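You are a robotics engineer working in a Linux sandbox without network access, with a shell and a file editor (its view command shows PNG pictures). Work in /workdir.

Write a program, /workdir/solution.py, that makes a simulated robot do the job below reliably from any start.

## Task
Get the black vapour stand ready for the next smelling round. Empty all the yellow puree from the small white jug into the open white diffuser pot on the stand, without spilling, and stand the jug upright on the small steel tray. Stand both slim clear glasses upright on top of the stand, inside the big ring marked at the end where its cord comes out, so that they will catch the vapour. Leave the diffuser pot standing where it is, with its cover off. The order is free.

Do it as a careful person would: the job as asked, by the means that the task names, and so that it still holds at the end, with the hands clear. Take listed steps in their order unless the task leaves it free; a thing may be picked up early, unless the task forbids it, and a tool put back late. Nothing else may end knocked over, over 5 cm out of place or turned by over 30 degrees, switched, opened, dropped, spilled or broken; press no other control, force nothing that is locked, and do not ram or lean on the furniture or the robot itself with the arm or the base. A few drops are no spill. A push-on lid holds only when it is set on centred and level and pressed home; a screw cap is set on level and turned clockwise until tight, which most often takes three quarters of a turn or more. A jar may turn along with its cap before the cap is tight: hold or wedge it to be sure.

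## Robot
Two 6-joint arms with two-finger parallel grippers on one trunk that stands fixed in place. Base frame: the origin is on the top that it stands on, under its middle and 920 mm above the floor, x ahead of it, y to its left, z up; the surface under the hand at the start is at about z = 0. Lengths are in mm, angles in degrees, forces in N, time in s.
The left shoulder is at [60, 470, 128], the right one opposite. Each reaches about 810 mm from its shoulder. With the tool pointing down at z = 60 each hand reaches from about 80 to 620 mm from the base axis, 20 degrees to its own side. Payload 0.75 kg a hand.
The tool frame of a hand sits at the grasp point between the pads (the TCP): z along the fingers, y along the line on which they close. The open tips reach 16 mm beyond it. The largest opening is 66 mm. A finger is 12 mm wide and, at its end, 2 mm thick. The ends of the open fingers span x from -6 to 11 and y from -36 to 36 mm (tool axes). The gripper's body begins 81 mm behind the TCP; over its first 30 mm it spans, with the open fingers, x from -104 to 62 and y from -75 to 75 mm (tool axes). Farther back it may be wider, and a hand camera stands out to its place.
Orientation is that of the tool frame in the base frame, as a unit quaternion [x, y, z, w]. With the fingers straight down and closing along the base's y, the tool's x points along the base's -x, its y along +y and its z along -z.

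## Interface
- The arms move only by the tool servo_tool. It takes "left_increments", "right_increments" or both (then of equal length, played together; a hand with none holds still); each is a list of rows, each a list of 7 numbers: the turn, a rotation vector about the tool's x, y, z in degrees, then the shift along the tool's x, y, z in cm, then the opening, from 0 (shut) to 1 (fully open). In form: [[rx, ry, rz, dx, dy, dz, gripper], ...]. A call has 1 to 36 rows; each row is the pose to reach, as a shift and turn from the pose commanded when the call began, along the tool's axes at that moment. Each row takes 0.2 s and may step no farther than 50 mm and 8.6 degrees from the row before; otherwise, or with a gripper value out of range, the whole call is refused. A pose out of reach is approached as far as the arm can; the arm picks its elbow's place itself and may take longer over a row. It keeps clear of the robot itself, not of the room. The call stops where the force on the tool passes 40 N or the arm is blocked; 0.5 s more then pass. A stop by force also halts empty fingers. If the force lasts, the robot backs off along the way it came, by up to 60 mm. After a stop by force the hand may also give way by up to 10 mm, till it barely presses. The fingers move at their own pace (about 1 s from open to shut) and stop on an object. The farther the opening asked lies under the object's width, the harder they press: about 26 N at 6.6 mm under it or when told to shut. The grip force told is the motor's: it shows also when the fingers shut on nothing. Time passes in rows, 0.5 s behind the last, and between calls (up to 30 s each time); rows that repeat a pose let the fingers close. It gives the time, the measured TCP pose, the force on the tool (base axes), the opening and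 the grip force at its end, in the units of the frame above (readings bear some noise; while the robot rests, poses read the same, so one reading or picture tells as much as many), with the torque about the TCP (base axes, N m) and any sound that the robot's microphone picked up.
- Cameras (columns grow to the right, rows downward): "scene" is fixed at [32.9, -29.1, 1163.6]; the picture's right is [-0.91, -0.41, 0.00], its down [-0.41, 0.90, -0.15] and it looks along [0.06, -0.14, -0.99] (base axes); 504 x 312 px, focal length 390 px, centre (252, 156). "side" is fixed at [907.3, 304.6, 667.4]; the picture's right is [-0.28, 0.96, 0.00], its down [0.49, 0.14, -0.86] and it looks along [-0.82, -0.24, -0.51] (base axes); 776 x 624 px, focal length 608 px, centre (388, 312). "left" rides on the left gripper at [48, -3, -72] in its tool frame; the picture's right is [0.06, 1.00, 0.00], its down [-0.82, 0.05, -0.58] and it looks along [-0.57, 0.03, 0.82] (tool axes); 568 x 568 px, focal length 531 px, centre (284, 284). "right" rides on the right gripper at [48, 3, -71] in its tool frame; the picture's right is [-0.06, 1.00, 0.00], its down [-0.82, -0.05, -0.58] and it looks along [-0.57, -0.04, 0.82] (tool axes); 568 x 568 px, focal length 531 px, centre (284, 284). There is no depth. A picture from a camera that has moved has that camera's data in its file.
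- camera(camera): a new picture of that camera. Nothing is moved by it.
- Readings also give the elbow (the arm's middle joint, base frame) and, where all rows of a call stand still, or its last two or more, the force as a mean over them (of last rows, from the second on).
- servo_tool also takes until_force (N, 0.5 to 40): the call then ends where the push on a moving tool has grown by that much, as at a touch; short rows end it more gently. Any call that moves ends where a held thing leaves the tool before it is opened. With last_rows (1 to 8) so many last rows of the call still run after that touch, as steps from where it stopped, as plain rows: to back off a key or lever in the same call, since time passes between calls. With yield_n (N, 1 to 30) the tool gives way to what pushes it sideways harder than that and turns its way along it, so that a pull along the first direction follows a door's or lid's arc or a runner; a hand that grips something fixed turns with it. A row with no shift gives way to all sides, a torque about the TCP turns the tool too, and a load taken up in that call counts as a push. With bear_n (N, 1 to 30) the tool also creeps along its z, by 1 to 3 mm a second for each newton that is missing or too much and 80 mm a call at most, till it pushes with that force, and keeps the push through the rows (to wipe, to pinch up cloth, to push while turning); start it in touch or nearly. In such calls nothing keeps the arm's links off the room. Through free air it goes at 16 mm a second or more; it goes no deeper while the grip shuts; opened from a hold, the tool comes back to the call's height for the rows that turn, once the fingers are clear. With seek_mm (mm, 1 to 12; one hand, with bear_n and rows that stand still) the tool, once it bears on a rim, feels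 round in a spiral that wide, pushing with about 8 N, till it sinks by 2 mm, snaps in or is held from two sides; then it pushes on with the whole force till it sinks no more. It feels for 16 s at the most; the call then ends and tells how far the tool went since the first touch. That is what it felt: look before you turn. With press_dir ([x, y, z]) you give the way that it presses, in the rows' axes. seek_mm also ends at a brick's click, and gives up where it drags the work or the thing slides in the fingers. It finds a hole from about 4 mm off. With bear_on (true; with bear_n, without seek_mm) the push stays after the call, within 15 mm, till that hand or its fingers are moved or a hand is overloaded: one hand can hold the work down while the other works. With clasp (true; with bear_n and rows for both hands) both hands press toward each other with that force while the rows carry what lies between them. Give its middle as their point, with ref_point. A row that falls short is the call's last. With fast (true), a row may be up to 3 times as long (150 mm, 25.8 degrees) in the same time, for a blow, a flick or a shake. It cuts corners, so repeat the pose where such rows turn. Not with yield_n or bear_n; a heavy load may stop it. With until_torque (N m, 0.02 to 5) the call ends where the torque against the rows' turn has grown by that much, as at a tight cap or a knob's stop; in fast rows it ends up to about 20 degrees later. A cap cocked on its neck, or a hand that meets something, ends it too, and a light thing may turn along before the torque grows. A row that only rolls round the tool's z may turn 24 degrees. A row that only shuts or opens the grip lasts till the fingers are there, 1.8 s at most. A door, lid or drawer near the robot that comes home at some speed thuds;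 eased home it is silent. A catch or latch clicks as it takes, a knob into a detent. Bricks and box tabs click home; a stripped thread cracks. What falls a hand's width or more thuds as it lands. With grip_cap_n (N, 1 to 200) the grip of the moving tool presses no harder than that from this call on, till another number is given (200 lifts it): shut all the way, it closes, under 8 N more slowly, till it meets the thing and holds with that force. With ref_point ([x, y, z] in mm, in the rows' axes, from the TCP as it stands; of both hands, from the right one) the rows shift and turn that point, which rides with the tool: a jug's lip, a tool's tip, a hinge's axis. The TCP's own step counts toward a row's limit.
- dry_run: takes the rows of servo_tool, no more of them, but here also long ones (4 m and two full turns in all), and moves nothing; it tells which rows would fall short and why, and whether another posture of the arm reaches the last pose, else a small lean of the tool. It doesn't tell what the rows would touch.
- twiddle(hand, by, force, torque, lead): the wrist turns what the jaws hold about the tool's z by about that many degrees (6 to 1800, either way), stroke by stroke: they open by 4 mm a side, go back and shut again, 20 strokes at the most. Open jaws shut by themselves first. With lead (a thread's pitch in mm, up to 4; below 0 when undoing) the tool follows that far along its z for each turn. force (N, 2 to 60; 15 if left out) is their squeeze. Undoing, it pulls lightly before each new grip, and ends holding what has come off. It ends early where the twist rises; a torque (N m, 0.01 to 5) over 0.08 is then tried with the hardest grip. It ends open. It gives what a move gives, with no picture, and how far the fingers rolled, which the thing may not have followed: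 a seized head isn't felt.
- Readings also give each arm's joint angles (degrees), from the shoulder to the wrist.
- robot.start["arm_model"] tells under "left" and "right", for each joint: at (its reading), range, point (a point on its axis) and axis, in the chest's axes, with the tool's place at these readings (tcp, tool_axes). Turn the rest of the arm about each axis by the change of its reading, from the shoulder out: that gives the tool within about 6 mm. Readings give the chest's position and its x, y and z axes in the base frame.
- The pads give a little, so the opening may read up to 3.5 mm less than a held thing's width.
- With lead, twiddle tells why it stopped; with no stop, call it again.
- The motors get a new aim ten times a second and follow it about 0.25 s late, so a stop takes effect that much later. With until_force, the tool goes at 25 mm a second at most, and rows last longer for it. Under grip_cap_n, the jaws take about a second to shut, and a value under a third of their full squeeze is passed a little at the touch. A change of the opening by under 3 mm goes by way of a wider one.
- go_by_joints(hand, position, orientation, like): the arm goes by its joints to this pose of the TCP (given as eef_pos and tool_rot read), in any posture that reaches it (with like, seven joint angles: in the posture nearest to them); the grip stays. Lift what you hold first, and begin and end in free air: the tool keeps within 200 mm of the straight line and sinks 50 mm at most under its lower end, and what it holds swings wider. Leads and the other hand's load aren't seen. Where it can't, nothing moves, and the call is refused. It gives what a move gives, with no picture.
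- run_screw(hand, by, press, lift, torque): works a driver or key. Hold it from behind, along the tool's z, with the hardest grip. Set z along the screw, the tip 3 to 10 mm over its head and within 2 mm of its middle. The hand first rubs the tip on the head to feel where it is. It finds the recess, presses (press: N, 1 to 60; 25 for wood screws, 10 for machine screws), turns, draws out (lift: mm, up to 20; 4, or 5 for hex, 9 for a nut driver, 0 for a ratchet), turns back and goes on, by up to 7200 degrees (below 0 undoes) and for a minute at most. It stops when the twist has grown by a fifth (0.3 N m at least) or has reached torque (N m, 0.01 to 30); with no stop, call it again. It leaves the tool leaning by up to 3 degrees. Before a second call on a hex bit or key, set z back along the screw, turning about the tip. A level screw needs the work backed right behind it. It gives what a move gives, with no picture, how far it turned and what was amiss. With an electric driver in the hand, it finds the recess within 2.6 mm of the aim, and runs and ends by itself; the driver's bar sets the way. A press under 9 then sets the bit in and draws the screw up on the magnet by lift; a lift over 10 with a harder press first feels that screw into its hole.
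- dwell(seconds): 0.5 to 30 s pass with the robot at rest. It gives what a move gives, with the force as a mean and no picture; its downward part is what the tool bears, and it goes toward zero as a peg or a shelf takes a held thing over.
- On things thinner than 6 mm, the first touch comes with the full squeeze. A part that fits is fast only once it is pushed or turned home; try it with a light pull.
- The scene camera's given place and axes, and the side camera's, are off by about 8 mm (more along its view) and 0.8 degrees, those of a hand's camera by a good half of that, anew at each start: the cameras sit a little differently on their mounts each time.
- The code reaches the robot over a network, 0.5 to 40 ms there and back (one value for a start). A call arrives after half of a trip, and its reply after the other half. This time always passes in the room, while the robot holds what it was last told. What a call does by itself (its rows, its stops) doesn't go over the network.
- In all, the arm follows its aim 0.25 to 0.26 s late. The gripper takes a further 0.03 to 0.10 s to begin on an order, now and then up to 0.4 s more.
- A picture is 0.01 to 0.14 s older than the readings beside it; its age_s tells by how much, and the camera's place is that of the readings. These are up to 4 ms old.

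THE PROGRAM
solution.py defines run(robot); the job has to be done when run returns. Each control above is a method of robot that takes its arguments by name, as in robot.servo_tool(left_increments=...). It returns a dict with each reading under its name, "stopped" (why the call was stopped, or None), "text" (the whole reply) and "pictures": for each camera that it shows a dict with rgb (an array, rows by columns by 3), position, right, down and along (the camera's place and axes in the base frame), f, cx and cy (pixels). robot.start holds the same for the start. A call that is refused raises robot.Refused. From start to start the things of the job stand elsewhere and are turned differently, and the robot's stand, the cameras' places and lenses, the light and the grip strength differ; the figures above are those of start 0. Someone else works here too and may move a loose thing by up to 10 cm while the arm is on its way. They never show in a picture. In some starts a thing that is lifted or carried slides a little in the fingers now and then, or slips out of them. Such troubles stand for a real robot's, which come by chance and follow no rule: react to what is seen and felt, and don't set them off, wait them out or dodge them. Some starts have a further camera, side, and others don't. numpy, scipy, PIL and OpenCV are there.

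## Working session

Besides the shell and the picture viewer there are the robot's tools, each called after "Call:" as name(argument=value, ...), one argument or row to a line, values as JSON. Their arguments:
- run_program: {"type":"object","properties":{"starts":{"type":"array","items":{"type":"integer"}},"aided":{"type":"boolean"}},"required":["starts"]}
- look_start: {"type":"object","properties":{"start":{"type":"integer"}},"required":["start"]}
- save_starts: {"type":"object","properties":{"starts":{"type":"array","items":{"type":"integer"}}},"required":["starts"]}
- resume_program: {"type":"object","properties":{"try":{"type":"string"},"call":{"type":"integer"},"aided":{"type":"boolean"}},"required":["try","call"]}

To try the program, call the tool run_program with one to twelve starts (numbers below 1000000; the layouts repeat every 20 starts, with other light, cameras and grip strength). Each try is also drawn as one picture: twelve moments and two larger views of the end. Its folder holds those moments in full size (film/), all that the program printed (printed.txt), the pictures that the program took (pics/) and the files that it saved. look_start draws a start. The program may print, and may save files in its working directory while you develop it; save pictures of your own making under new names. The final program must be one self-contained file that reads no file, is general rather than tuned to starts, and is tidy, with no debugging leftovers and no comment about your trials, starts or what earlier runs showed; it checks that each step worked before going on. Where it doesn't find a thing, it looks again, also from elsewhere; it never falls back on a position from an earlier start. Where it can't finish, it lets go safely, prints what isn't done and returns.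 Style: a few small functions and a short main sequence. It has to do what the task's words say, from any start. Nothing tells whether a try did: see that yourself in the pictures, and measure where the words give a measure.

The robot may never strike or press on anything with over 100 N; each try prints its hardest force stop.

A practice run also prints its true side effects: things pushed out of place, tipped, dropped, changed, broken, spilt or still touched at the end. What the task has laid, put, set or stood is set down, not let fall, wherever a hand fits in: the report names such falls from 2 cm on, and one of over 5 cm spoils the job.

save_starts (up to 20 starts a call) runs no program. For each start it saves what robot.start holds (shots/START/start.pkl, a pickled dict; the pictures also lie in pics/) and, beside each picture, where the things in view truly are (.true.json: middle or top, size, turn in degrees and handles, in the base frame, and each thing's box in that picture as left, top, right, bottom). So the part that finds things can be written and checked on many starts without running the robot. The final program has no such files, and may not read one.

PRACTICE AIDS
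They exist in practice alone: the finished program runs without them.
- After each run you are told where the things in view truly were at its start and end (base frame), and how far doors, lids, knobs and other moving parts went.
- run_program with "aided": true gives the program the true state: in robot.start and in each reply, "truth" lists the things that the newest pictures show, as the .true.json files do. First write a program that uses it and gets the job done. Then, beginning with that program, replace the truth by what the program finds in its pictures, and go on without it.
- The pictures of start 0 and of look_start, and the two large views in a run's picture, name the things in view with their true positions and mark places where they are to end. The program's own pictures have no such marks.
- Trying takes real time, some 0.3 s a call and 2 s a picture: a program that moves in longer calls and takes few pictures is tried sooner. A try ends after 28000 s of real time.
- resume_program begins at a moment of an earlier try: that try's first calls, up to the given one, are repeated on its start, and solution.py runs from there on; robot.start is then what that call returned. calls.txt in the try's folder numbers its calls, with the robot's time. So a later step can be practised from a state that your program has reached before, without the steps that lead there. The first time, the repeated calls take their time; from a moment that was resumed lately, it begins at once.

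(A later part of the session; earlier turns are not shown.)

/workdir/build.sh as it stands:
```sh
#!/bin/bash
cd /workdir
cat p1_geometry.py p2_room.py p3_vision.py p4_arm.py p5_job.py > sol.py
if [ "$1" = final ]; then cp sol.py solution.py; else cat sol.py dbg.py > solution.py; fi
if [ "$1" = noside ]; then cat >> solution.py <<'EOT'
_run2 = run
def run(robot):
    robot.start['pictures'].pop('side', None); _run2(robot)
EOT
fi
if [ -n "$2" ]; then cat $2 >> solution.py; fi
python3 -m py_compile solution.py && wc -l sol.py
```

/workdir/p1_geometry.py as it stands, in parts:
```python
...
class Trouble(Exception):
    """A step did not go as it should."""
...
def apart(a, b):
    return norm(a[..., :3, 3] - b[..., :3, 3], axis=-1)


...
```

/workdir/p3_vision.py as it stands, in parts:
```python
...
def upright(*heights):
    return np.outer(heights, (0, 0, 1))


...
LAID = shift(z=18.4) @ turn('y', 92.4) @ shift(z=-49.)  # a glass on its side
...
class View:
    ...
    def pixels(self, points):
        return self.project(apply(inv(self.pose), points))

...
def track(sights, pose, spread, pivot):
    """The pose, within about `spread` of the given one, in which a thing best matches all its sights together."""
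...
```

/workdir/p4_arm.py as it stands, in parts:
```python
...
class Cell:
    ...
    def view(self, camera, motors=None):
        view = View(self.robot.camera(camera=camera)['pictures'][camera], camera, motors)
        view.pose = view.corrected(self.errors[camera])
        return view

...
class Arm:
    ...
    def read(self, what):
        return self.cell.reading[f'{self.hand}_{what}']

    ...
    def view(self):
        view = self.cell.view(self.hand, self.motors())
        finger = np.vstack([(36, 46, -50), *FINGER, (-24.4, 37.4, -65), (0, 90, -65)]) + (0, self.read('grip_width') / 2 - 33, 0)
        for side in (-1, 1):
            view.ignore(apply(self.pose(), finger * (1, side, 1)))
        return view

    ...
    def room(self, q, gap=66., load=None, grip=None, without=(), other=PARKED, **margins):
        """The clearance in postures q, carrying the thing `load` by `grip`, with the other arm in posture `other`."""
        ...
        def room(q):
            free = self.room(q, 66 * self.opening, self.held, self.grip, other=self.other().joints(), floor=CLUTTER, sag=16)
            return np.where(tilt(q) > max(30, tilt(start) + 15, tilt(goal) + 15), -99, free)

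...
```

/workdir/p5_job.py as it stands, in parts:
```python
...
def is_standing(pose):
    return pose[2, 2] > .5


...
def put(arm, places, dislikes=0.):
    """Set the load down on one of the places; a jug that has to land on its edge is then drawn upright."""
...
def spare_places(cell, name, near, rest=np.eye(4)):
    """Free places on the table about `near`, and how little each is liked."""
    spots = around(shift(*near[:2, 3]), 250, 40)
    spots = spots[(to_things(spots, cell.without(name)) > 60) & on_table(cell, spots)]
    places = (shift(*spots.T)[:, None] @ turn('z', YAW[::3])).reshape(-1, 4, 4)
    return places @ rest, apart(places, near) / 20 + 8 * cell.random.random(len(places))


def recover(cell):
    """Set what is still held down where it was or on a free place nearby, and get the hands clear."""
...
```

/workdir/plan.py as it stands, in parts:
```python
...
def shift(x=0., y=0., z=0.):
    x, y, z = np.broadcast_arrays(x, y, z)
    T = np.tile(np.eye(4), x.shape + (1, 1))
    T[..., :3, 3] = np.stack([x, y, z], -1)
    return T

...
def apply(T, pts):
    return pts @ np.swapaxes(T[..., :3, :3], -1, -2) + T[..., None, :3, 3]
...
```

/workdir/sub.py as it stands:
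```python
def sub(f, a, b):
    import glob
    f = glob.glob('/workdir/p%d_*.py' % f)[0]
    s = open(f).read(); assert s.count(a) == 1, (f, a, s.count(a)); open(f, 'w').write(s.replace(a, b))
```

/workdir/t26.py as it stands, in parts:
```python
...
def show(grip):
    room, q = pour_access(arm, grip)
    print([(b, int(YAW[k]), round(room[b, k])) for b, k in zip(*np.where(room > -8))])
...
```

```bash
cd /workdir && cat dbg.py emul3.py emul2.py brief.sh lg.sh sub.py; diff old/p5_job_v15.py p5_job.py | head -150; ls runs | tail -12
```

```text
# ================= development tracing (not part of the final program)
import time as _time, pickle as _pickle, functools as _ft, traceback as _tb, os as _os
np.set_printoptions(precision=1, suppress=True, linewidth=220)
_S = {'cell': None, 'views': [], 'depth': 0, 't0': _time.time(), 'truth': {}, 'n': 0}
def _say(*a): print('%5.0f %4.0f #%d' % (_S['cell'].reading['time'] if _S['cell'] else 0, _time.time() - _S['t0'], _S['n']), ' ' * _S['depth'], *a)
def _p(T): return '(%.1f %.1f %.1f y%.0f t%.1f)' % (*T[:3, 3], np.degrees(np.arctan2(T[1, 0], T[0, 0])), np.degrees(np.arccos(min(1, T[2, 2]))))
def _f(a):
    if isinstance(a, np.ndarray): return _p(a) if a.shape == (4, 4) else str(a) if a.size <= 12 else 'arr%d' % len(a)
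    if isinstance(a, Arm): return a.hand
    if isinstance(a, View): return '%s@%d' % (a.camera, a.number)
    if isinstance(a, (list, tuple)): return '[' + ' '.join(_f(x) for x in a[:3]) + ']'
    if isinstance(a, (float, np.floating)): return '%.2f' % a
    if isinstance(a, dict): return ' '.join('%s=%s' % (k, _f(v)) for k, v in a.items())
    return '' if isinstance(a, Cell) else str(a)
def _trace(owner, name, enter=False, after=None, quiet_inside=False):
    get = (lambda: owner[name]) if isinstance(owner, dict) else (lambda: getattr(owner, name))
    try: f = get()
    except (KeyError, AttributeError): return
    @_ft.wraps(f)
    def g(*a, **k):
        if _S.get('quiet'): return f(*a, **k)
        if enter: _say('>', name, *map(_f, a))
        _S['depth'] += enter; _S['quiet'] = quiet_inside
        try: r = f(*a, **k)
        except Trouble as e:
            if enter: _say('!', name, e)
            raise
        finally: _S['depth'] -= enter; _S['quiet'] = False
        if after: _say(name, after(r, *a))
        elif not enter: _say(name, *map(_f, a), '->', _f(r))
        return r
    owner.__setitem__(name, g) if isinstance(owner, dict) else setattr(owner, name, g)
_G = globals()
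_trace(_G, 'glance', True, after=lambda r, *a: r)
for _n in 'take_bearings find seek grasp lift set_down let_go turn_jug take_jug pour serve_jug serve_glass put sight move_glass'.split(): _trace(_G, _n, True)
_trace(_G, 'search', quiet_inside=True); _trace(_G, 'refine'); _trace(_G, 'calibrate', quiet_inside=True, after=lambda r, *a: _f(r[0]) + ' ' + _f(r[1]))
_trace(Arm, 'go_along', after=lambda r, a, q: 'travel %s %d %s at %s' % (a.hand, len(q), q[-1], a.pose()[:3, 3]))
_trace(Arm, 'settle', after=lambda r, a, p, *x: 'err %s bias %s' % (difference(a.pose(), p), a.bias))
_trace(Arm, 'jaws', after=lambda r, a, o: 'w %s f %s' % (a.read('grip_width'), a.read('grasp_force')))
_trace(Arm, 'slide', after=lambda r, a, p, *x: 'to %s err %s F %s w %s' % (p[:3, 3], a.pose()[:3, 3] - p[:3, 3], a.read('wrist_force'), a.read('grip_width')))
_trace(_G, 'is_full', after=lambda r, *a: str(r))
_trace(_G, 'feel', after=lambda r, a: 'grip %s thing %s' % (difference(np.eye(4), a.grip)[:3], _p(a.pose() @ inv(a.grip))))
def _truth(r):
    for t in r.get('truth') or []:
        if t['name'] in ('milk jug', 'aroma glass', 'mist diffuser', 'catch tray'):
            key = (t['name'], tuple(t.get('centre', t.get('top'))), t.get('yaw'), t.get('tilt'))
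            if key not in _S['truth']:
                _S['truth'][key] = 1; _say('   TRUTH', *key)
                for a in _S['cell'].arms:
                    if a.held == 'jug' and t['name'] == 'milk jug': _say('   INHAND', apply(inv(a.pose()), np.array([t['handles'][0], t['centre']])).ravel(), 'told', apply(inv(a.told()), np.array(t['handles']))[0], 'w', a.read('grip_width'))
_init, _call, _view = Cell.__init__, Cell.call, Cell.view
def _i(self, robot):
    _init(self, robot); _S['cell'] = self
    camera = robot.camera
    class R:
        def __getattr__(s, n): return getattr(robot, n)
        def camera(s, **k): r = camera(**k); _S['n'] += 1; _truth(r); _S['last'] = r.get('truth'); return r
    self.robot = R()
def _c(self, control, **k):
    try: r = _call(self, control, **k); _S['n'] += 1
    except Trouble as e: _say('TEXT', e, k.get('like'), [a.motors() for a in self.arms]); raise
    if r: _say('STOPPED', r, '|', self.reading['left_wrist_force'], self.reading['right_wrist_force'])
    for l in self.reading['text'].split('\n'):
        if any(w in l.lower() for w in ('sound', 'hear', 'thud', 'short')): _say('TEXT', l[:200])
    return r
def _v(self, camera, motors=None):
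    v = _view(self, camera, motors); v.number = len(_S['views'])
    _S['views'].append(dict(camera=camera, motors=motors, told=v.told, pose=v.pose, f=v.f, centre=v.centre, jpg=cv2.imencode('.png', v.rgb[..., ::-1])[1], things=dict(self.things), truth=_S.get('last'), width=self.reading.get(camera + '_grip_width'),
                            held=[(a.held, a.grip, a.pose()) for a in self.arms if a.held]))
    return v
Cell.__init__, Cell.call, Cell.view = _i, _c, _v
_run = run
def run(robot):
    try: _run(robot)
    except Exception: print(_tb.format_exc()[-900:])
    _say('END', _f(_S['cell'].things)); print('=' * 2600)
    _pickle.dump(dict(views=_S['views'], errors=_S['cell'].errors, things=_S['cell'].things), open('log.pkl', 'wb'))

# ---- practice only: glasses alone; each is let fall once, and more pictures of it are taken
_EM = {'done': set(), 'rng': None, 'extra': 0}
GOALS = GOALS[1:]
def _rng(cell):
    _EM['rng'] = _EM['rng'] or np.random.default_rng(int(abs(cell.things['pot'][0, 3] * 1000))); return _EM['rng']
def _drop(arm):
    rng = _rng(arm.cell); name = arm.held; _EM['done'].add(name); a = rng.uniform(0, 6.28); t = rng.uniform(3, 14)
    arm.slide(arm.pose() @ nudge(np.array([0, 0, 0, t * np.cos(a), t * np.sin(a), 0])))
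    _say('DROP', name, _p(arm.pose() @ inv(arm.grip)), 'tilt', t)
    arm.jaws(.62); arm.cell.call('dwell', seconds=1); arm.jaws(0); _EM['look'] = True
_lift0, _along0, _find0 = lift, Arm.go_along, find
def lift(arm):
    if arm.held == 'first glass' and arm.held not in _EM['done']:
        arm.slide(shift(z=_rng(arm.cell).uniform(60, 160)) @ arm.pose()); _drop(arm); check_hold(arm)
    _lift0(arm)
def _along(arm, path):
    if arm.held == 'second glass' and arm.held not in _EM['done']:
        q = np.vstack([between(a, b, 2) for a, b in zip(path, path[1:])]); pot = arm.cell.things['pot']
        ok = [k for k in range(len(q)) if norm((forward(arm.hand, q[k]) @ inv(arm.grip))[:2, 3] - pot[:2, 3]) > 65]
        _along0(arm, np.array([path[0], q[ok[min(len(ok) - 1, int(len(ok) * _rng(arm.cell).uniform(.2, 1.3)))]]])); _drop(arm); check_hold(arm)
    _along0(arm, path)
Arm.go_along = _along
def find(cell, name):
    if _EM.pop('look', False):
        eyes, at = [], cell.things[name][:3, 3] * (1, 1, 0) + (0, 0, 40); keep = cell.things.pop(name)
        for _ in range(_EM['extra']):
            view = look_at(cell, at, eyes); eyes.append(view.pose)
            for t in _S.get('last') or []:
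                if t['name'] == 'aroma glass' and t['tilt'] > 45: at = np.array(t['centre']) + _rng(cell).normal(0, (25, 25, 0))
        cell.things[name] = keep
    return _find0(cell, name)

# ---- practice only: make the program's belief stale, as if the thing had been moved after it was seen
_EM = {'done': set(), 'rng': None}
def _stale(cell, name, tag):
    if tag in _EM['done']: return
    _EM['done'].add(tag)
    rng = _EM['rng'] = _EM['rng'] or np.random.default_rng(int(abs(cell.things['pot'][0, 3] * 1000)))
    pose = cell.things[name]
    for _ in range(300):
        a, r = rng.uniform(0, 2 * np.pi), rng.uniform(20, 100)
        new = shift(r * np.cos(a), r * np.sin(a)) @ pose
        p = new[None, :3, 3]
        ok = on_plate(cell, p)[0] and apart(new, cell.things['stand'] @ RING) < 85 if name == 'pot' else \
            on_table(cell, p)[0] and to_things(p + (0, 0, 5), cell.without(name))[0] > {'jug': 55, 'tray': 70}.get(name, 35)
        if ok:
            cell.things[name] = new; _say('STALE', name, _p(pose), '->', _p(new)); return
    _say('STALE none', name)
_take0, _move0, _pour0 = take_jug, move_glass, pour
def take_jug(cell):
    _stale(cell, 'jug', 'jug'); return _take0(cell)
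def move_glass(cell, name, *a):
    _stale(cell, name, name); return _move0(cell, name, *a)
def pour(cell, arm):
    _stale(cell, 'pot', 'pot'); _pour0(cell, arm); _stale(cell, 'tray', 'tray')
#!/bin/bash
# brief.sh RUN : troubles and events of all starts of a run
for d in /workdir/runs/$(printf %03d $1)_start*; do echo "== $(basename $d)"; sed -E 's/ +/ /g' $d/printed.txt | grep -E "^(empty|stand|find|get|All|Not|Trace)|STOPPED|TEXT|> turn_jug|Error" | cut -c1-170 | uniq -c | head -${N:-14}; done
#!/bin/bash
# lg.sh RUN START [from-pattern] [to-pattern]
f=/workdir/runs/$(printf %03d $1)_start$2/printed.txt
sed -E 's/ +/ /g' $f | awk -v a="${3:-.}" -v b="${4:-NEVERMATCH}" '$0~a{p=1} p&&$0~b{exit} p' | grep -v -E "${X:-slide|settle|travel|> seek|> sight|> glance|jaws}|^\.$|====" | cut -c1-${W:-150} | head -${N:-120}
def sub(f, a, b):
    import glob
    f = glob.glob('/workdir/p%d_*.py' % f)[0]
    s = open(f).read(); assert s.count(a) == 1, (f, a, s.count(a)); open(f, 'w').write(s.replace(a, b))
5c5
< SURE = {'pot': .35, 'jug': .4, 'glass': .45, 'lying glass': .42, 'tray': .3, 'stand': .17,
---
> SURE = {'pot': .35, 'jug': .4, 'glass': .45, 'lying glass': .47, 'tray': .3, 'stand': .17,
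6a7
> GLIMPSE = {'pot': .2, 'jug': .36, 'tray': .25}  # the same near a known place, in the fixed cameras
110a112,115
> def look_of(name, pose):
>     return kind_of(name) if is_standing(pose) or name == 'jug' else 'lying glass'
> 
> 
169,171c174,175
<     """Follow a big thing with the fixed cameras; gives whether it has been moved."""
<     kind, last = kind_of(name), cell.things[name]
<     views = [cell.view(camera) for camera in cell.fixed]
---
>     """Follow a big thing with the fixed cameras; gives whether it is 'there', 'moved' or 'hidden'."""
>     last, views = cell.things[name], [cell.view(camera) for camera in cell.fixed]
175,176c179,181
<     score, pose = search(views, kind, around(last, 130, STEP[kind]))[0]
<     if apart(pose, last) > 8 and score > max(.9 * SURE[kind], refine(views, kind, last, (4, 4, 0, 0, 0, 0))[0] + .08):
---
>     stayed = refine(views, name, last, (4, 4, 0, 0, 0, 0))[0]
>     score, pose = search(views, name, around(last, 130, STEP[name]))[0]
>     if apart(pose, last) > 8 and score > max(GLIMPSE[name], stayed + .13):
178c183,184
<     return apart(cell.things[name], last) > 0
---
>         return 'moved'
>     return 'there' if stayed > GLIMPSE[name] else 'hidden'
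184c190
< OPENING, WIDTH = {'jug': .5, 'glass': 1.}, {'jug': (5, 18), 'glass': (27, 41)}
---
> OPENING, WIDTH = {'jug': .5, 'glass': 1., 'lying glass': .76}, {'jug': (5, 18), 'glass': (27, 41)}
216,218c222,224
< def access(arm, name, places, grip, lean=np.zeros(6)):
<     """For each bend of the wrist and place: the room to take or leave the thing there, and the postures above it."""
<     gap = 66 * OPENING[kind_of(name)]
---
> def access(arm, name, places, grip, lean=np.zeros(6), taking=False):
>     """For each bend of the wrist and place: the room to leave or take the thing there, and the postures above it."""
>     gap = 66 * OPENING[look_of(name, places[0])]
222c228
<     loaded, loaded_room = arm.postures(ups, gap=gap / 2, load=name, grip=grip)
---
>     loaded, loaded_room = arm.postures(ups, gap=33 * OPENING[kind_of(name)], load=None if taking else name, grip=grip, without=[name])
246c252
<     if name == 'jug' and glance(arm.cell, name):
---
>     if name == 'jug' and glance(arm.cell, name) == 'moved':
250c256
<     arm.jaws(OPENING[kind_of(name)])
---
>     arm.jaws(OPENING[look_of(name, place)])
311c317,318
<     arm.jaws(OPENING[kind_of(name)])
---
>         arm.cell.fallen = arm.cell.fallen - {name} if holds(arm) else arm.cell.fallen | {name}
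>     arm.jaws(OPENING[look_of(name, arm.cell.things[name])])
313c320
<     if arm.pose()[2, 3] < way[0, 2, 3] - 15:
---
>     if arm.pose()[2, 3] < HIGH - 15:
478a486
>     dislikes = np.abs(ways[:, 0]) * 1.5
480,481c488,490
<         way = ways[carry(arm, *pour_access(arm, firm_grip(arm), *ways.T), np.abs(ways[:, 0]) * 1.5)]
<         if not any([feel(arm), glance(cell, 'pot'), arm.unsure]):
---
>         way = ways[carry(arm, *pour_access(arm, firm_grip(arm), *ways.T), dislikes)]
>         shifted, pot = feel(arm), glance(cell, 'pot')
>         if pot == 'there' and not (shifted or arm.unsure):
482a492,493
>         if pot == 'hidden':
>             dislikes += 12 * (np.cos(np.radians(ways[:, 1] - way[1])) > .85)
502,505c513,517
<     """Whether puree shows on the jug's floor, in a picture from above."""
<     mouth = np.zeros(view.light.shape, np.uint8)
<     cv2.fillPoly(mouth, [np.int32(view.pixels(apply(jug, circle(25, 100))))], 1)
<     return view.tints['yellow'][mouth > 0].mean() > .08
---
>     """Whether puree shows on the jug's floor, in a picture from above; the white rim gives the light's colour."""
>     rim, mouth = (cv2.remap(view.rgb, np.float32(view.pixels(apply(jug, points)))[None], None, cv2.INTER_LINEAR)[0] + 10.
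>                   for points in (circle(JUG_RIM, 100), around(shift(z=100.), 25, 1)))
>     red, green, blue = (mouth / np.median(rim, 0)).T
>     return (blue < .8 * np.minimum(red, green)).mean() > .1
510c522
<     if 'tray' not in cell.things or glance(cell, 'tray'):
---
>     if 'tray' not in cell.things or glance(cell, 'tray') != 'there':
513c525
<     if not full and apart(cell.things['jug'], cell.things['tray']) < 28:
---
>     if not full and apart(cell.things['jug'], cell.things['tray']) < 28 and 'jug' not in cell.fallen:
528,529c540,543
< LYING_GRIPS = [(shift(-6, 0, z) @ aim(0, pitch) @ turn('z', roll), abs(pitch - 40) / 6 + abs(z - 60) / 8)
<                for z, pitch, roll in product((60, 45, 75, 25), (40, 55, 25, 10, 0, -25, -45), (0, 180))]
---
> LYING_GRIPS = [(turn('z', lean) @ shift(-7 - abs(lean) / 6, 0, z) @ aim(0, pitch) @ turn('z', roll),
>                 abs(pitch - 40) / 6 + abs(z - 60) / 8 + abs(lean) / 3)
>                for lean, z, pitch, roll in product((0, 12, -12, 24, -24), (60, 45, 75, 30, 87, 15),
>                                                    (40, 55, 25, 12, 0, -15, -30, -45), (0, 180))]
557,558c571,573
<             room, above, _ = access(arm, name, picks, grip)
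<             if room.max() > ENOUGH and AMPLE - dislike > max([option[0] for option in options], default=-99):
---
>             room, above, _ = access(arm, name, picks, grip, taking=True)
>             promise = (min(room.max(), AMPLE) + AMPLE) / 2 - dislike
>             if room.max() > ENOUGH and promise > max([option[0] for option in options], default=-99):
576c591
<     if is_standing(glass) and apart(glass, ring) < 78 and glass[2, 3] > PLATE / 2:
---
>     if is_standing(glass) and apart(glass, ring) < 78 and glass[2, 3] > PLATE / 2 and name not in cell.fallen:
577a593
>     glance(cell, 'pot')
053_start404
053_start405
053_start406
053_start408
054_start403
054_start404
054_start409
054_start410
054_start411
054_start412
054_start413
054_start414
```

```bash
cd /workdir && cat > e1.py <<'EOF'
from sub import sub
sub(1, '''    """A step did not go as it should."""
''', '''    """A step did not go as it should."""


class Cramped(Trouble):
    """There is too little room for a step."""
''')
sub(3, '''    """The pose of a held glass, or None if it does not show."""
    seen = track([(view, 'glass')], pose, np.array([2, 1, 9, .7, 1, .7]), pivot)
''', '''    """The pose of a held glass, or None if it does not show with its mouth."""
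    if np.abs(view.pixels(apply(pose, upright(98))) - view.centre).max() > .42 * view.f:
        return None
    seen = track([(view, 'glass')], pose, np.array([2, 1, 9, .7, 1, .7]), pivot)
''')
sub(4, '''        self.things, self.margin, self.overview = {'robot': np.eye(4)}, 50, None
''', '''        self.things, self.overview = {'robot': np.eye(4)}, None
        self.margin, self.enough = 50, ENOUGH  # the room that is kept on the way, and at close work
''')
sub(4, '''STRETCHED = 30.  # the elbow's angle at which the soft arm is of no more use for fine work
''', '''STRETCHED = 30.  # the elbow's angle at which the soft arm is of no more use for fine work
SCANT, ENOUGH, AMPLE = -1., 5., 20.  # clearances
''')
sub(5, '''ENOUGH, AMPLE = 5., 20.  # clearances
''', '')
sub(5, '''SURE = {'pot': .35, 'jug': .4, 'glass': .45, 'lying glass': .47, 'tray': .3, 'stand': .17,
        'handle': .35, 'top handle': .35}  # scores that chance hardly reaches
GLIMPSE = {'pot': .2, 'jug': .36, 'tray': .25}  # the same near a known place, in the fixed cameras
''', '''# Scores that chance hardly reaches: anywhere, and near a known place.
SURE = {'pot': .35, 'jug': .4, 'glass': .45, 'lying glass': .47, 'tray': .3, 'stand': .17}
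GLIMPSE = {'pot': .2, 'jug': .36, 'glass': .315, 'lying glass': .24, 'tray': .25, 'handle': .245, 'top handle': .245}
''')
sub(5, "    if score < .7 * SURE[look] or apart(seen, place) > 11:", "    if score < GLIMPSE[look] or apart(seen, place) > 11:")
sub(5, "np.where(room > ENOUGH, room.clip(max=AMPLE) - dislikes - effort", "np.where(room > arm.cell.enough, room.clip(max=AMPLE) - dislikes - effort")
sub(5, "raise Trouble(f'the {arm.held} cannot be brought to its place')", "raise Cramped(f'the {arm.held} cannot be brought to its place')")
sub(5, "np.minimum(room, later.max()) > ENOUGH", "np.minimum(room, later.max()) > cell.enough")
sub(5, "room.max() > 2 * ENOUGH", "room.max() > cell.enough + 5")
sub(5, "raise Trouble('no hand can take the jug')", "raise Cramped('no hand can take the jug')")
sub(5, "raise Trouble(f'no hand can take the {name}')", "raise Cramped(f'no hand can take the {name}')")
sub(5, "if room.max() > ENOUGH and promise", "if room.max() > cell.enough and promise")
sub(5, "np.where(later > ENOUGH, later.clip", "np.where(later > cell.enough, later.clip")
sub(5, "np.where(room > ENOUGH, merit + cell.random.random(), -999)", "np.where(room > cell.enough, merit + cell.random.random(), -999)")
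sub(5, '''def spare_places(cell, name, near, rest=np.eye(4)):
    """Free places on the table about `near`, and how little each is liked."""''', '''def spare_places(cell, name, near, lying=False):
    """Free places on the table about `near`, and how little each is liked."""''')
sub(5, "    return places @ rest, apart(places, near) / 20 + 8 * cell.random.random(len(places))",
 "    dislikes = apart(places, near) / 20 + 8 * cell.random.random(len(places))\n    return (places @ shift(z=5.) @ LAID, dislikes + 10) if lying else (places, dislikes)")
sub(5, '''            places, dislikes = spare_places(cell, arm.held, was, np.eye(4) if is_standing(was) else LAID)
            put(arm, np.vstack([was[None], places]), np.r_[0, dislikes])
''', '''            last_resort = (was[None], [0]) if is_standing(was) else spare_places(cell, arm.held, was, lying=True)
            put(arm, *map(np.concatenate, zip(last_resort, spare_places(cell, arm.held, was))))
''')
sub(5, "spare_places(cell, name, cell.things[name], LAID)", "spare_places(cell, name, cell.things[name], lying=True)")
sub(5, '''    for _ in range(5):
        try:
            recover(cell)
            if step(cell, *arguments):
                return True
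        except Trouble as trouble:
            print(f'{goal}: {trouble}')
''', '''    cell.enough = ENOUGH
    for _ in range(6):
        try:
            recover(cell)
            if step(cell, *arguments):
                return True
        except Trouble as trouble:
            print(f'{goal}: {trouble}')
            cell.enough = max(cell.enough - 3 * isinstance(trouble, Cramped), SCANT)
''')
EOF
python3 e1.py && sed -i 's/last_resort/others/g' p5_job.py && python3 - <<'EOF'
s=open('/workdir/dbg.py').read()
s=s.replace("def _say(*a): print(", """import builtins as _bi
_LOG = []
def print(*a):
    _bi.print(*a); _LOG.append(' '.join(map(str, a)))
def _quiet(*a): _LOG.append(' '.join(map(str, a)))
def _say(*a): _quiet(""")
s=s.replace("; print('=' * 2600)", "; open('trace.txt', 'w').write('\\n'.join(_LOG))")
s=s.replace("cv2.imencode('.png', v.rgb[..., ::-1])[1]", "cv2.imencode('.jpg', v.rgb[..., ::-1], [cv2.IMWRITE_JPEG_QUALITY, 97])[1]")
open('/workdir/dbg.py','w').write(s)
EOF
sed -i 's/printed.txt/trace.txt/' lg.sh brief.sh; for d in runs/*; do [ -f $d/printed.txt ] && [ ! -f $d/trace.txt ] && ln -s printed.txt $d/trace.txt 2>/dev/null; done; grep -n "ENOUGH" p*.py | grep -v plan; ./build.sh debug emul3.py; cat fake.py | head -60; ls -la runs/054_start413
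```

```text
p4_arm.py:4:SCANT, ENOUGH, AMPLE = -1., 5., 20.  # clearances
p4_arm.py:15:        self.margin, self.enough = 50, ENOUGH  # the room that is kept on the way, and at close work
p5_job.py:562:    return places[room > ENOUGH + 2], dislikes[room > ENOUGH + 2]
p5_job.py:624:    cell.enough = ENOUGH
1378 sol.py
"""Kinematic stand-in for planning tests."""
import sys,time,sol
from sol import *
from dev import start
from lay import layout
np.set_printoptions(precision=0,suppress=True,linewidth=200)
class Fake:
    class Refused(Exception): pass
    def __init__(s,n):
        s.start=dict(start(n)); s.r=dict(s.start); s.calls=0; s.q={h:np.delete(s.r[h+'_joint angles'],2) for h in SHOULDER}; s.path=0
    def put(s,h,q):
        s.path+=np.abs(q-s.q[h]).max(); s.q[h]=q; T=forward(h,q); s.r=dict(s.r); s.calls+=1
        s.r.update({h+'_joint angles':np.insert(q,2,0),h+'_eef_pos':T[:3,3],h+'_tool_rot':Rotation.from_matrix(T[:3,:3]).as_quat(),'stopped':None}); return s.r
    def go_by_joints(s,hand,position,orientation,like): return s.put(hand,np.delete(like,2))
    def dwell(s,seconds): return s.r
    def servo_tool(s,**k):
        h=[h for h in SHOULDER if h+'_increments' in k][0]; rows=np.array(k[h+'_increments']); T=forward(h,s.q[h])@nudge(np.c_[rows[:,3:6]*10,rows[:,:3]])
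        q=inverse(h,T,np.sign(s.q[h][4]))
        if not ((q>LOWEST)&(q<HIGHEST)).all(): print('   LIMIT',q[[0,-1]])
        return s.put(h,q[-1])
def setup(n,jitter=0):
    r=Fake(n%40); c=Cell(r); o=layout(n%40); c.margin=25; rng=np.random.default_rng(n)
    c.things.update({'stand':o['stand'],'pot':o['pot'],'tray':o['tray'],'jug':o['jug'],'first glass':o['glass1'],'second glass':o['glass2']})
    if jitter:
        name=['jug','first glass','second glass','tray','jug'][(n//20)%5]
        for _ in range(100):
            a=rng.uniform(0,7); P=shift(np.cos(a)*jitter,np.sin(a)*jitter)@c.things[name]
            pts=apply(P,np.array({'jug':[(0,0,5),(-40,0,50)],'tray':[(0,0,5)],'glass':[(0,0,5)]}[kind_of(name)],float))
            if to_things(pts,c.without(name)).min()>{'jug':50,'tray':95,'glass':35}[kind_of(name)] and apply(inv(o['stand']),pts)[0,1]>-330: c.things[name]=P; break
    return r,c
log=[]
sol.check_hold=lambda a:None; sol.feel=lambda a:None; sol.sight=lambda a,n,p,g:p; sol.is_full=lambda *a:True; sol.holds=lambda a:True; sol.glance=lambda *a:'there'; sol.find=lambda *a:None; sol.refine=lambda v,k,p,*a:(1,p); Arm.view=lambda s:None
def _down(arm,place,*a): arm.errand=arm.held,place@arm.grip; arm.slide(place@arm.grip); log.append('put r%.0f t%.0f'%(apart(place,arm.cell.things['stand']@RING),np.degrees(np.arccos(place[2,2].clip(-1,1)))))
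sol.set_down=_down
_g=sol.grasp
def _grasp(arm,name,place,grip,above): _g(arm,name,place,grip,above); log.append('| %s %s p%.0f c%.0f'%(arm.hand[0],name[:3],np.degrees(np.arcsin(-grip[2,2])),arm.room(arm.joints()[None],66*OPENING[kind_of(name)],without=[name])[0]))
sol.grasp=_grasp
def lay_down(c,n):
    rng=np.random.default_rng(n); name=GLASSES[n%2]
    for _ in range(200):
        P=shift(*rng.normal(0,50,2))@c.things[name]@turn('z',rng.uniform(0,360))
        if to_things(apply(P,np.array([(-40,0,18),(0,0,18),(40,0,18.)])),c.without(name)).min()>19: c.things[name]=P@LAID; return name
if __name__=='__main__' and sys.argv[-1]=='lying':
  for n in eval(sys.argv[1]):
    r,c=setup(n%40,0); log.clear(); t0=time.time(); c.things['jug']=shift(*c.things['tray'][:2,3],4); name=lay_down(c,n)
    log.append('%s y%.0f '%((c.things[name]@inv(LAID))[:2,3],heading(c.things[name]@inv(LAID)))+'gap %.0f'%(to_things(apply(c.things[name],upright(10,49,90.)),c.without(name)).min()-19))
    try:
        for k in range(5):
            if serve_glass(c,name): break
        else: log.append('NOT DONE')
    except Trouble as e: log.append('TROUBLE %s'%e)
    print(n,*log,'%.0fs'%(time.time()-t0))
elif __name__=='__main__':
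  for n in eval(sys.argv[1]):
    r,c=setup(n%40,0) if len(sys.argv)<3 else setup(n,float(sys.argv[2])); log.clear(); t0=time.time()
    try:
        serve_jug(c)
        for g in('first glass','second glass'): serve_glass(c,g)
        for a in c.arms: a.travel(PARKED)
    except Trouble as e: log.append('TROUBLE %s'%e)
total 23788
drwxr-xr-x   2 agent agent     4096 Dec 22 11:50 .
drwxr-xr-x 145 agent agent     4096 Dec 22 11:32 ..
-rw-r--r--   1 agent agent     6212 Jan  1  1970 calls.txt
-rw-r--r--   1 agent agent  1389033 Jan  1  1970 film.png
-rw-r--r--   1 agent agent 22828813 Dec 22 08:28 log.pkl
-rw-r--r--   1 agent agent    38051 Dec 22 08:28 printed.txt
-rw-r--r--   1 agent agent    74408 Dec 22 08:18 solution.py
lrwxrwxrwx   1 agent agent       11 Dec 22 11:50 trace.txt -> printed.txt
```

```bash
cd /workdir && (timeout 280 python3 fake.py "range(0,20,3)" > f1.txt 2>&1 & timeout 280 python3 fake.py "range(10)" lying > f2.txt 2>&1; wait; cut -c1-220 f1.txt f2.txt)
```

```text
0 | r jug p90 c71 | r jug p16 c25 put r234 t0 | r fir p90 c20 put r48 t0 | l sec p60 c43 put r56 t0 calls 101 3s
3 | r jug p90 c71 | r jug p16 c25 put r281 t0 | l fir p90 c23 put r48 t0 | l sec p90 c55 put r48 t0 calls 93 4s
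6 | r jug p90 c56 | r jug p16 c22 put r246 t0 | r fir p75 c21 put r63 t0 | l sec p75 c23 put r63 t0 calls 90 3s
9 | r jug p90 c54 | r jug p16 c25 put r289 t0 | r fir p75 c23 put r48 t0 | l sec p90 c23 put r63 t0 calls 91 3s
12 | r jug p90 c71 | r jug p16 c25 put r315 t0 | l fir p90 c23 put r48 t0 | l sec p90 c21 put r48 t0 calls 95 3s
15 | r jug p16 c25 put r272 t0 | l fir p90 c26 put r48 t0 | l sec p75 c42 put r48 t0 calls 75 2s
18 | r jug p22 c33 put r343 t0 | l fir p90 c29 put r48 t0 | l sec p90 c55 put r63 t0 calls 74 2s
0 [ 82. -70.] y15 gap 20 | r fir p25 c8 put r56 t0 6s
1 [ 76. 227.] y52 gap 54 | l sec p40 c7 put r63 t0 7s
2 [82. 56.] y-67 gap 29 | r fir p40 c0 put r63 t0 3s
3 [ 47. 234.] y156 gap 71 | l sec p40 c12 put r30 t0 4s
4 [121. -65.] y136 gap 28 | l fir p12 c7 put r48 t0 6s
5 [ 52. 169.] y138 gap 72 | l sec p40 c12 put r48 t0 4s
6 [142. -23.] y119 gap 5 TROUBLE no hand can take the first glass 9s
7 [98. 85.] y-81 gap 43 | r sec p40 c7 put r48 t0 6s
8 [ 21. 151.] y39 gap 51 | l fir p40 c7 put r48 t0 5s
9 [ 96. 230.] y-143 gap 28 | l sec p40 c12 put r63 t0 3s
```

Call:
run_program(
  starts=[403,409,411,412,413,414],
  aided=true,
)

```text
start 403: the program ran to its end; ended at 348 s after 289 calls; force stops 0; side effects: none; picture: runs/055_start403/film.png
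truly, at the start (base frame, mm): milk jug middle [-5.0, -188.0, 50.0], turned -160.0 degrees; mist diffuser middle [249.0, 18.0, 114.0], turned 26.0 degrees; catch tray top [254.0, -196.0, 4.0], turned 68.0 degrees; aroma glass middle [94.0, 73.0, 49.0], turned 34.0 degrees; second vapour ring top [296.0, 73.0, 75.0], turned -90.0 degrees; aroma glass middle [75.0, 257.0, 49.0], turned 137.0 degrees; black photo camera middle [275.0, -518.0, 56.0], turned -165.0 degrees; diffuser cover middle [480.0, 380.0, 52.0], turned -90.0 degrees; pencil middle [280.0, 675.0, 4.0], turned -2.0 degrees; pear juice test tube middle [592.0, 437.0, 54.0], turned -92.0 degrees; water test tube middle [591.0, 409.0, 54.0], turned -92.0 degrees; water test tube middle [590.0, 382.0, 54.0], turned -92.0 degrees; black vapour stand cord middle [456.0, -436.0, -48.0]; black vapour stand middle [296.0, 180.0, 43.0], turned -90.0 degrees; water test tube middle [607.0, -474.0, 54.0], turned -91.0 degrees; water test tube middle [606.0, -501.0, 54.0], turned -91.0 degrees
truly, at the end (base frame, mm): milk jug middle [-5.0, -188.0, 50.0], turned -160.0 degrees; mist diffuser middle [249.0, 18.0, 114.0], turned 26.0 degrees; catch tray top [254.0, -196.0, 4.0], turned 68.0 degrees; aroma glass middle [340.0, 48.0, 124.0], turned -142.0 degrees; second vapour ring top [296.0, 73.0, 75.0], turned -90.0 degrees; aroma glass middle [267.0, 107.0, 124.0], turned -107.0 degrees; black photo camera middle [275.0, -518.0, 56.0], turned -165.0 degrees; diffuser cover middle [480.0, 380.0, 52.0], turned -90.0 degrees; pencil middle [280.0, 675.0, 4.0], turned -2.0 degrees; pear juice test tube middle [592.0, 437.0, 54.0], turned -92.0 degrees; water test tube middle [591.0, 409.0, 54.0], turned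 -92.0 degrees; water test tube middle [590.0, 382.0, 54.0], turned -92.0 degrees; black vapour stand middle [296.0, 180.0, 43.0], turned -90.0 degrees; black tasting cup middle [585.0, 556.0, 50.0], turned -90.0 degrees; black vapour stand cord middle [456.0, -436.0, -48.0]; cherry juice test tube middle [615.0, 436.0, 54.0], turned -92.0 degrees
truly, parts that move: second mist switch turns from 0 (shut) to 50 (open) degrees: -0 at the start, -0 to -0 on the way, -0 at the end; first mist switch turns from 0 (shut) to 50 (open) degrees: -0 at the start, -0 to -0 on the way, -0 at the end
stand the first glass in the ring: the first glass is not in the fingers
stand the first glass in the ring: no hand can take the first glass
stand the second glass in the ring: the second glass is not in the fingers
All done.

start 409: the program ran to its end; ended at 342 s after 289 calls; force stops 0; side effects: none; picture: runs/055_start409/film.png
truly, at the start (base frame, mm): milk jug middle [151.0, -268.0, 50.0], turned -88.0 degrees; mist diffuser middle [288.0, 58.0, 114.0], turned -42.0 degrees; catch tray top [272.0, -256.0, 4.0], turned 93.0 degrees; aroma glass middle [98.0, 60.0, 49.0], turned -79.0 degrees; second vapour ring top [296.0, 23.0, 75.0], turned -90.0 degrees; aroma glass middle [136.0, 218.0, 49.0], turned 111.0 degrees; black photo camera middle [275.0, -568.0, 56.0], turned -165.0 degrees; diffuser cover middle [480.0, 330.0, 52.0], turned -90.0 degrees; pencil middle [280.0, 625.0, 4.0], turned -2.0 degrees; grinder catch tray middle [272.0, -256.0, 7.0], turned 93.0 degrees; black tasting cup middle [585.0, 506.0, 50.0], turned -90.0 degrees; black vapour stand cord middle [456.0, -486.0, -48.0]; pear juice test tube middle [592.0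, 387.0, 54.0], turned -92.0 degrees; pear juice test tube middle [607.0, -496.0, 54.0], turned -91.0 degrees; water test tube middle [607.0, -524.0, 54.0], turned -91.0 degrees; water test tube middle [591.0, 359.0, 54.0], turned -92.0 degrees
truly, at the end (base frame, mm): milk jug middle [151.0, -268.0, 50.0], turned -88.0 degrees; mist diffuser middle [288.0, 58.0, 114.0], turned -42.0 degrees; catch tray top [272.0, -256.0, 4.0], turned 93.0 degrees; aroma glass middle [233.0, -13.0, 124.0], turned -152.0 degrees; second vapour ring top [296.0, 23.0, 75.0], turned -90.0 degrees; aroma glass middle [317.0, -36.0, 124.0], turned -14.0 degrees; black photo camera middle [275.0, -568.0, 56.0], turned -165.0 degrees; diffuser cover middle [480.0, 330.0, 52.0], turned -90.0 degrees; pencil middle [280.0, 625.0, 4.0], turned -2.0 degrees; grinder catch tray middle [272.0, -256.0, 7.0], turned 93.0 degrees; black vapour stand cord middle [456.0, -486.0, -48.0]; pear juice test tube middle [592.0, 387.0, 54.0], turned -92.0 degrees; pear juice test tube middle [607.0, -496.0, 54.0], turned -91.0 degrees; water test tube middle [607.0, -524.0, 54.0], turned -91.0 degrees; water test tube middle [591.0, 359.0, 54.0], turned -92.0 degrees; water test tube middle [606.0, -551.0, 54.0], turned -91.0 degrees
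truly, parts that move: second mist switch turns from 0 (shut) to 50 (open) degrees: -0 at the start, -0 to -0 on the way, -0 at the end; first mist switch turns from 0 (shut) to 50 (open) degrees: -0 at the start, -0 to -0 on the way, -0 at the end
stand the first glass in the ring: the first glass is not in the fingers
stand the second glass in the ring: the second glass is not in the fingers
stand the second glass in the ring: no hand can take the second glass
All done.

start 411: the program ran to its end; ended at 763 s after 650 calls; force stops 0; side effects: aroma glass tipped; aroma glass is still touched; aroma glass does not stay where it was left; picture: runs/055_start411/film.png
truly, at the start (base frame, mm): milk jug middle [38.0, -167.0, 50.0], turned -64.0 degrees; mist diffuser middle [289.0, 99.0, 114.0], turned -2.0 degrees; catch tray top [230.0, -220.0, 4.0], turned -122.0 degrees; aroma glass middle [49.0, 88.0, 49.0], turned 7.0 degrees; second vapour ring top [296.0, 23.0, 75.0], turned -90.0 degrees; aroma glass middle [142.0, 173.0, 49.0], turned 143.0 degrees; black photo camera middle [275.0, -568.0, 56.0], turned -165.0 degrees; diffuser cover middle [480.0, 330.0, 52.0], turned -90.0 degrees; pencil middle [280.0, 625.0, 4.0], turned -2.0 degrees; black tasting cup middle [585.0, 506.0, 50.0], turned -90.0 degrees; pear juice test tube middle [592.0, 387.0, 54.0], turned -92.0 degrees; black vapour stand cord middle [456.0, -486.0, -48.0]; pear juice test tube middle [607.0, -496.0, 54.0], turned -91.0 degrees; water test tube middle [591.0, 359.0, 54.0], turned -92.0 degrees; grinder catch tray middle [230.0, -220.0, 7.0], turned -122.0 degrees; water test tube middle [607.0, -524.0, 54.0], turned -91.0 degrees
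truly, at the end (base frame, mm): milk jug middle [38.0, -167.0, 50.0], turned -64.0 degrees; mist diffuser middle [289.0, 99.0, 114.0], turned -2.0 degrees; catch tray top [230.0, -220.0, 4.0], turned -122.0 degrees; aroma glass middle [5.0, 129.0, 45.0], turned -110.0 degrees; second vapour ring top [296.0, 23.0, 75.0], turned -90.0 degrees; aroma glass middle [142.0, 173.0, 49.0], turned 143.0 degrees; second mist switch middle [187.0, 30.0, 30.0], turned to -0.0 degrees (shut 0.0, open 50.0); black vapour stand middle [296.0, 130.0, 43.0], turned -90.0 degrees; diffuser cover middle [480.0, 330.0, 52.0], turned -90.0 degrees; pencil middle [280.0, 625.0, 4.0], turned -2.0 degrees; grinder catch tray middle [230.0, -220.0, 7.0], turned -122.0 degrees; black tasting cup middle [585.0, 506.0, 50.0], turned -90.0 degrees; pear juice test tube middle [592.0, 387.0, 54.0], turned -92.0 degrees; water test tube middle [591.0, 359.0, 54.0], turned -92.0 degrees; water test tube middle [590.0, 332.0, 54.0], turned -92.0 degrees; cherry juice test tube middle [615.0, 386.0, 54.0], turned -92.0 degrees
truly, parts that move: second mist switch turns from 0 (shut) to 50 (open) degrees: -0 at the start, -0 to -0 on the way, -0 at the end; first mist switch turns from 0 (shut) to 50 (open) degrees: -0 at the start, -0 to -0 on the way, -0 at the end
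stand the first glass in the ring: the first glass is not in the fingers
stand the first glass in the ring: the first glass is not seen where it was
stand the first glass in the ring: no hand can take the first glass
stand the first glass in the ring: the first glass met no ground
stand the first glass in the ring: the first glass met no ground
stand the first glass in the ring: the first glass met no ground
stand the second glass in the ring: the first glass met no ground
stand the second glass in the ring: the first glass met no ground
stand the second glass in the ring: the first glass met no ground
stand the second glass in the ring: the first glass met no ground
stand the second glass in the ring: the first glass met no ground
stand the second glass in the ring: the first glass met no ground
stand the first glass in the ring: the first glass met no ground
stand the first glass in the ring: the first glass met no ground
stand the first glass in the ring: the first glass met no ground
stand the first glass in the ring: the first glass met no ground
stand the first glass in the ring: the first glass met no ground
stand the first glass in the ring: the first glass met no ground
stand the second glass in the ring: the first glass met no ground
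stand the second glass in the ring: the first glass met no ground
stand the second glass in the ring: the first glass met no ground
stand the second glass in the ring: the first glass met no ground
stand the second glass in the ring: the first glass met no ground
stand the second glass in the ring: the first glass met no ground
get the hands clear: the first glass met no ground
get the hands clear: the first glass met no ground
get the hands clear: the first glass met no ground
get the hands clear: the first glass met no ground
get the hands clear: the first glass met no ground
get the hands clear: the first glass met no ground
Not done: stand the first glass in the ring; stand the second glass in the ring; get the hands clear

start 412: the program ran to its end; ended at 277 s after 247 calls; force stops 0; side effects: none; picture: runs/055_start412/film.png
truly, at the start (base frame, mm): milk jug middle [99.0, -167.0, 50.0], turned 73.0 degrees; mist diffuser middle [244.0, 140.0, 114.0], turned -37.0 degrees; catch tray top [253.0, -181.0, 4.0], turned 176.0 degrees; aroma glass middle [67.0, 86.0, 49.0], turned -72.0 degrees; second vapour ring top [296.0, 123.0, 75.0], turned -90.0 degrees; aroma glass middle [137.0, 297.0, 49.0], turned 103.0 degrees; black photo camera middle [275.0, -468.0, 56.0], turned -165.0 degrees; diffuser cover middle [480.0, 430.0, 52.0], turned -90.0 degrees; black vapour stand middle [296.0, 230.0, 43.0], turned -90.0 degrees; water test tube middle [591.0, 459.0, 54.0], turned -92.0 degrees; pear juice test tube middle [592.0, 487.0, 54.0], turned -92.0 degrees; water test tube middle [590.0, 432.0, 54.0], turned -92.0 degrees; water test tube middle [606.0, -451.0, 54.0], turned -91.0 degrees; pencil middle [280.0, 725.0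, 4.0], turned -2.0 degrees; water test tube middle [607.0, -424.0, 54.0], turned -91.0 degrees; black vapour stand cord middle [456.0, -386.0, -48.0]
truly, at the end (base frame, mm): milk jug middle [99.0, -167.0, 50.0], turned 73.0 degrees; mist diffuser middle [244.0, 140.0, 114.0], turned -37.0 degrees; catch tray top [253.0, -181.0, 4.0], turned 176.0 degrees; aroma glass middle [326.0, 86.0, 124.0], turned 24.0 degrees; second vapour ring top [296.0, 123.0, 75.0], turned -90.0 degrees; aroma glass middle [328.0, 159.0, 124.0], turned 29.0 degrees; black photo camera middle [275.0, -468.0, 56.0], turned -165.0 degrees; diffuser cover middle [480.0, 430.0, 52.0], turned -90.0 degrees; black vapour stand middle [296.0, 230.0, 43.0], turned -90.0 degrees; water test tube middle [591.0, 459.0, 54.0], turned -92.0 degrees; water test tube middle [590.0, 432.0, 54.0], turned -92.0 degrees; pear juice test tube middle [592.0, 487.0, 54.0], turned -92.0 degrees; water test tube middle [606.0, -451.0, 54.0], turned -91.0 degrees; lime syrup test tube middle [613.0, 431.0, 54.0], turned -92.0 degrees; water test tube middle [607.0, -424.0, 54.0], turned -91.0 degrees; black vapour stand cord middle [456.0, -386.0, -48.0]
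truly, parts that move: second mist switch turns from 0 (shut) to 50 (open) degrees: -0 at the start, -0 to -0 on the way, -0 at the end; first mist switch turns from 0 (shut) to 50 (open) degrees: -0 at the start, -0 to -0 on the way, -0 at the end
stand the first glass in the ring: the first glass is not in the fingers
stand the second glass in the ring: the second glass is not in the fingers
All done.

start 413: the program ran to its end; ended at 273 s after 244 calls; force stops 0; side effects: none; picture: runs/055_start413/film.png
truly, at the start (base frame, mm): milk jug middle [9.0, -302.0, 50.0], turned 8.0 degrees; mist diffuser middle [254.0, -132.0, 114.0], turned -141.0 degrees; catch tray top [266.0, -516.0, 4.0], turned -178.0 degrees; aroma glass middle [-2.0, -165.0, 49.0], turned 156.0 degrees; second vapour ring top [296.0, -177.0, 75.0], turned -90.0 degrees; aroma glass middle [75.0, -66.0, 49.0], turned 165.0 degrees; pencil middle [280.0, 425.0, 4.0], turned -2.0 degrees; judge 3 score sheet middle [321.0, 575.0, 3.0]; judge 3 clipboard middle [330.0, 575.0, 7.0], turned -89.0 degrees; judge 3 clipboard clip middle [450.0, 577.0, 8.0], turned to 1.2 degrees (shut 0.0, open 34.0); water test tube middle [590.0, 503.0, 54.0], turned -88.0 degrees; water test tube middle [589.0, 531.0, 54.0], turned -88.0 degrees; pear juice test tube middle [588.0, 558.0, 54.0], turned -88.0 degrees; lime syrup test tube middle [613.0, 504.0, 54.0], turned -88.0 degrees; lime syrup test tube middle [612.0, 531.0, 54.0], turned -88.0 degrees; cherry juice test tube middle [611.0, 559.0, 54.0], turned -88.0 degrees
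truly, at the end (base frame, mm): milk jug middle [9.0, -302.0, 50.0], turned 8.0 degrees; mist diffuser middle [254.0, -132.0, 114.0], turned -141.0 degrees; catch tray top [266.0, -516.0, 4.0], turned -178.0 degrees; aroma glass middle [344.0, -185.0, 124.0], turned 58.0 degrees; second vapour ring top [296.0, -177.0, 75.0], turned -90.0 degrees; aroma glass middle [267.0, -214.0, 124.0], turned 102.0 degrees; pencil middle [280.0, 425.0, 4.0], turned -2.0 degrees; grinder catch tray middle [266.0, -516.0, 7.0], turned -178.0 degrees; judge 3 score sheet middle [321.0, 575.0, 3.0]; judge 3 clipboard middle [330.0, 575.0, 7.0], turned -89.0 degrees; judge 3 clipboard clip middle [450.0, 577.0, 8.0], turned to 1.2 degrees (shut 0.0, open 34.0); water test tube middle [590.0, 503.0, 54.0], turned -88.0 degrees; water test tube middle [589.0, 531.0, 54.0], turned -88.0 degrees; pear juice test tube middle [588.0, 558.0, 54.0], turned -88.0 degrees; lime syrup test tube middle [613.0, 504.0, 54.0], turned -88.0 degrees; lime syrup test tube middle [612.0, 531.0, 54.0], turned -88.0 degrees
truly, parts that move: judge 3 clipboard clip turns from 0 (shut) to 34 (open) degrees: 1.2 at the start, 1.2 to 1.2 on the way, 1.2 at the end; second mist switch turns from 0 (shut) to 50 (open) degrees: -0 at the start, -0 to -0 on the way, -0 at the end; first mist switch turns from 0 (shut) to 50 (open) degrees: -0 at the start, -0 to -0 on the way, -0 at the end
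stand the first glass in the ring: the right hand was stopped: stopped (right hand): the held thing left the tool; the commanded pose is now the measured one
stand the second glass in the ring: the second glass is not in the fingers
All done.

start 414: the program ran to its end; ended at 340 s after 293 calls; force stops 0; side effects: aroma glass was dropped, not set down; aroma glass was let fall 6 cm into its place; picture: runs/055_start414/film.png
truly, at the start (base frame, mm): milk jug middle [23.0, -179.0, 50.0], turned -102.0 degrees; mist diffuser middle [285.0, -9.0, 114.0], turned -130.0 degrees; catch tray top [247.0, -232.0, 4.0], turned -176.0 degrees; aroma glass middle [15.0, 102.0, 49.0], turned 82.0 degrees; second vapour ring top [296.0, 23.0, 75.0], turned -90.0 degrees; aroma glass middle [55.0, 165.0, 49.0], turned 162.0 degrees; black photo camera middle [275.0, -568.0, 56.0], turned -165.0 degrees; diffuser cover middle [480.0, 330.0, 52.0], turned -90.0 degrees; pencil middle [280.0, 625.0, 4.0], turned -2.0 degrees; black tasting cup middle [585.0, 506.0, 50.0], turned -90.0 degrees; grinder catch tray middle [247.0, -232.0, 7.0], turned -176.0 degrees; black vapour stand cord middle [456.0, -486.0, -48.0]; pear juice test tube middle [592.0, 387.0, 54.0], turned -92.0 degrees; pear juice test tube middle [607.0, -496.0, 54.0], turned -91.0 degrees; water test tube middle [591.0, 359.0, 54.0], turned -92.0 degrees; water test tube middle [607.0, -524.0, 54.0], turned -91.0 degrees
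truly, at the end (base frame, mm): milk jug middle [23.0, -179.0, 50.0], turned -102.0 degrees; mist diffuser middle [285.0, -9.0, 114.0], turned -130.0 degrees; catch tray top [247.0, -232.0, 4.0], turned -176.0 degrees; aroma glass middle [313.0, 67.0, 124.0], turned -134.0 degrees; second vapour ring top [296.0, 23.0, 75.0], turned -90.0 degrees; aroma glass middle [242.0, 52.0, 124.0], turned -86.0 degrees; black photo camera middle [275.0, -568.0, 56.0], turned -165.0 degrees; diffuser cover middle [480.0, 330.0, 52.0], turned -90.0 degrees; first mist switch middle [187.0, 230.0, 30.0], turned to -0.0 degrees (shut 0.0, open 50.0); grinder catch tray middle [247.0, -232.0, 7.0], turned -176.0 degrees; black vapour stand cord middle [456.0, -486.0, -48.0]; pear juice test tube middle [607.0, -496.0, 54.0], turned -91.0 degrees; water test tube middle [607.0, -524.0, 54.0], turned -91.0 degrees; water test tube middle [606.0, -551.0, 54.0], turned -91.0 degrees; cherry juice test tube middle [630.0, -497.0, 54.0], turned -91.0 degrees; lime syrup test tube middle [629.0, -524.0, 54.0], turned -91.0 degrees
truly, parts that move: second mist switch turns from 0 (shut) to 50 (open) degrees: -0 at the start, -0 to -0 on the way, -0 at the end; first mist switch turns from 0 (shut) to 50 (open) degrees: -0 at the start, -0 to -0 on the way, -0 at the end
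stand the first glass in the ring: the first glass is not in the fingers
stand the second glass in the ring: the second glass is not in the fingers
All done.
```

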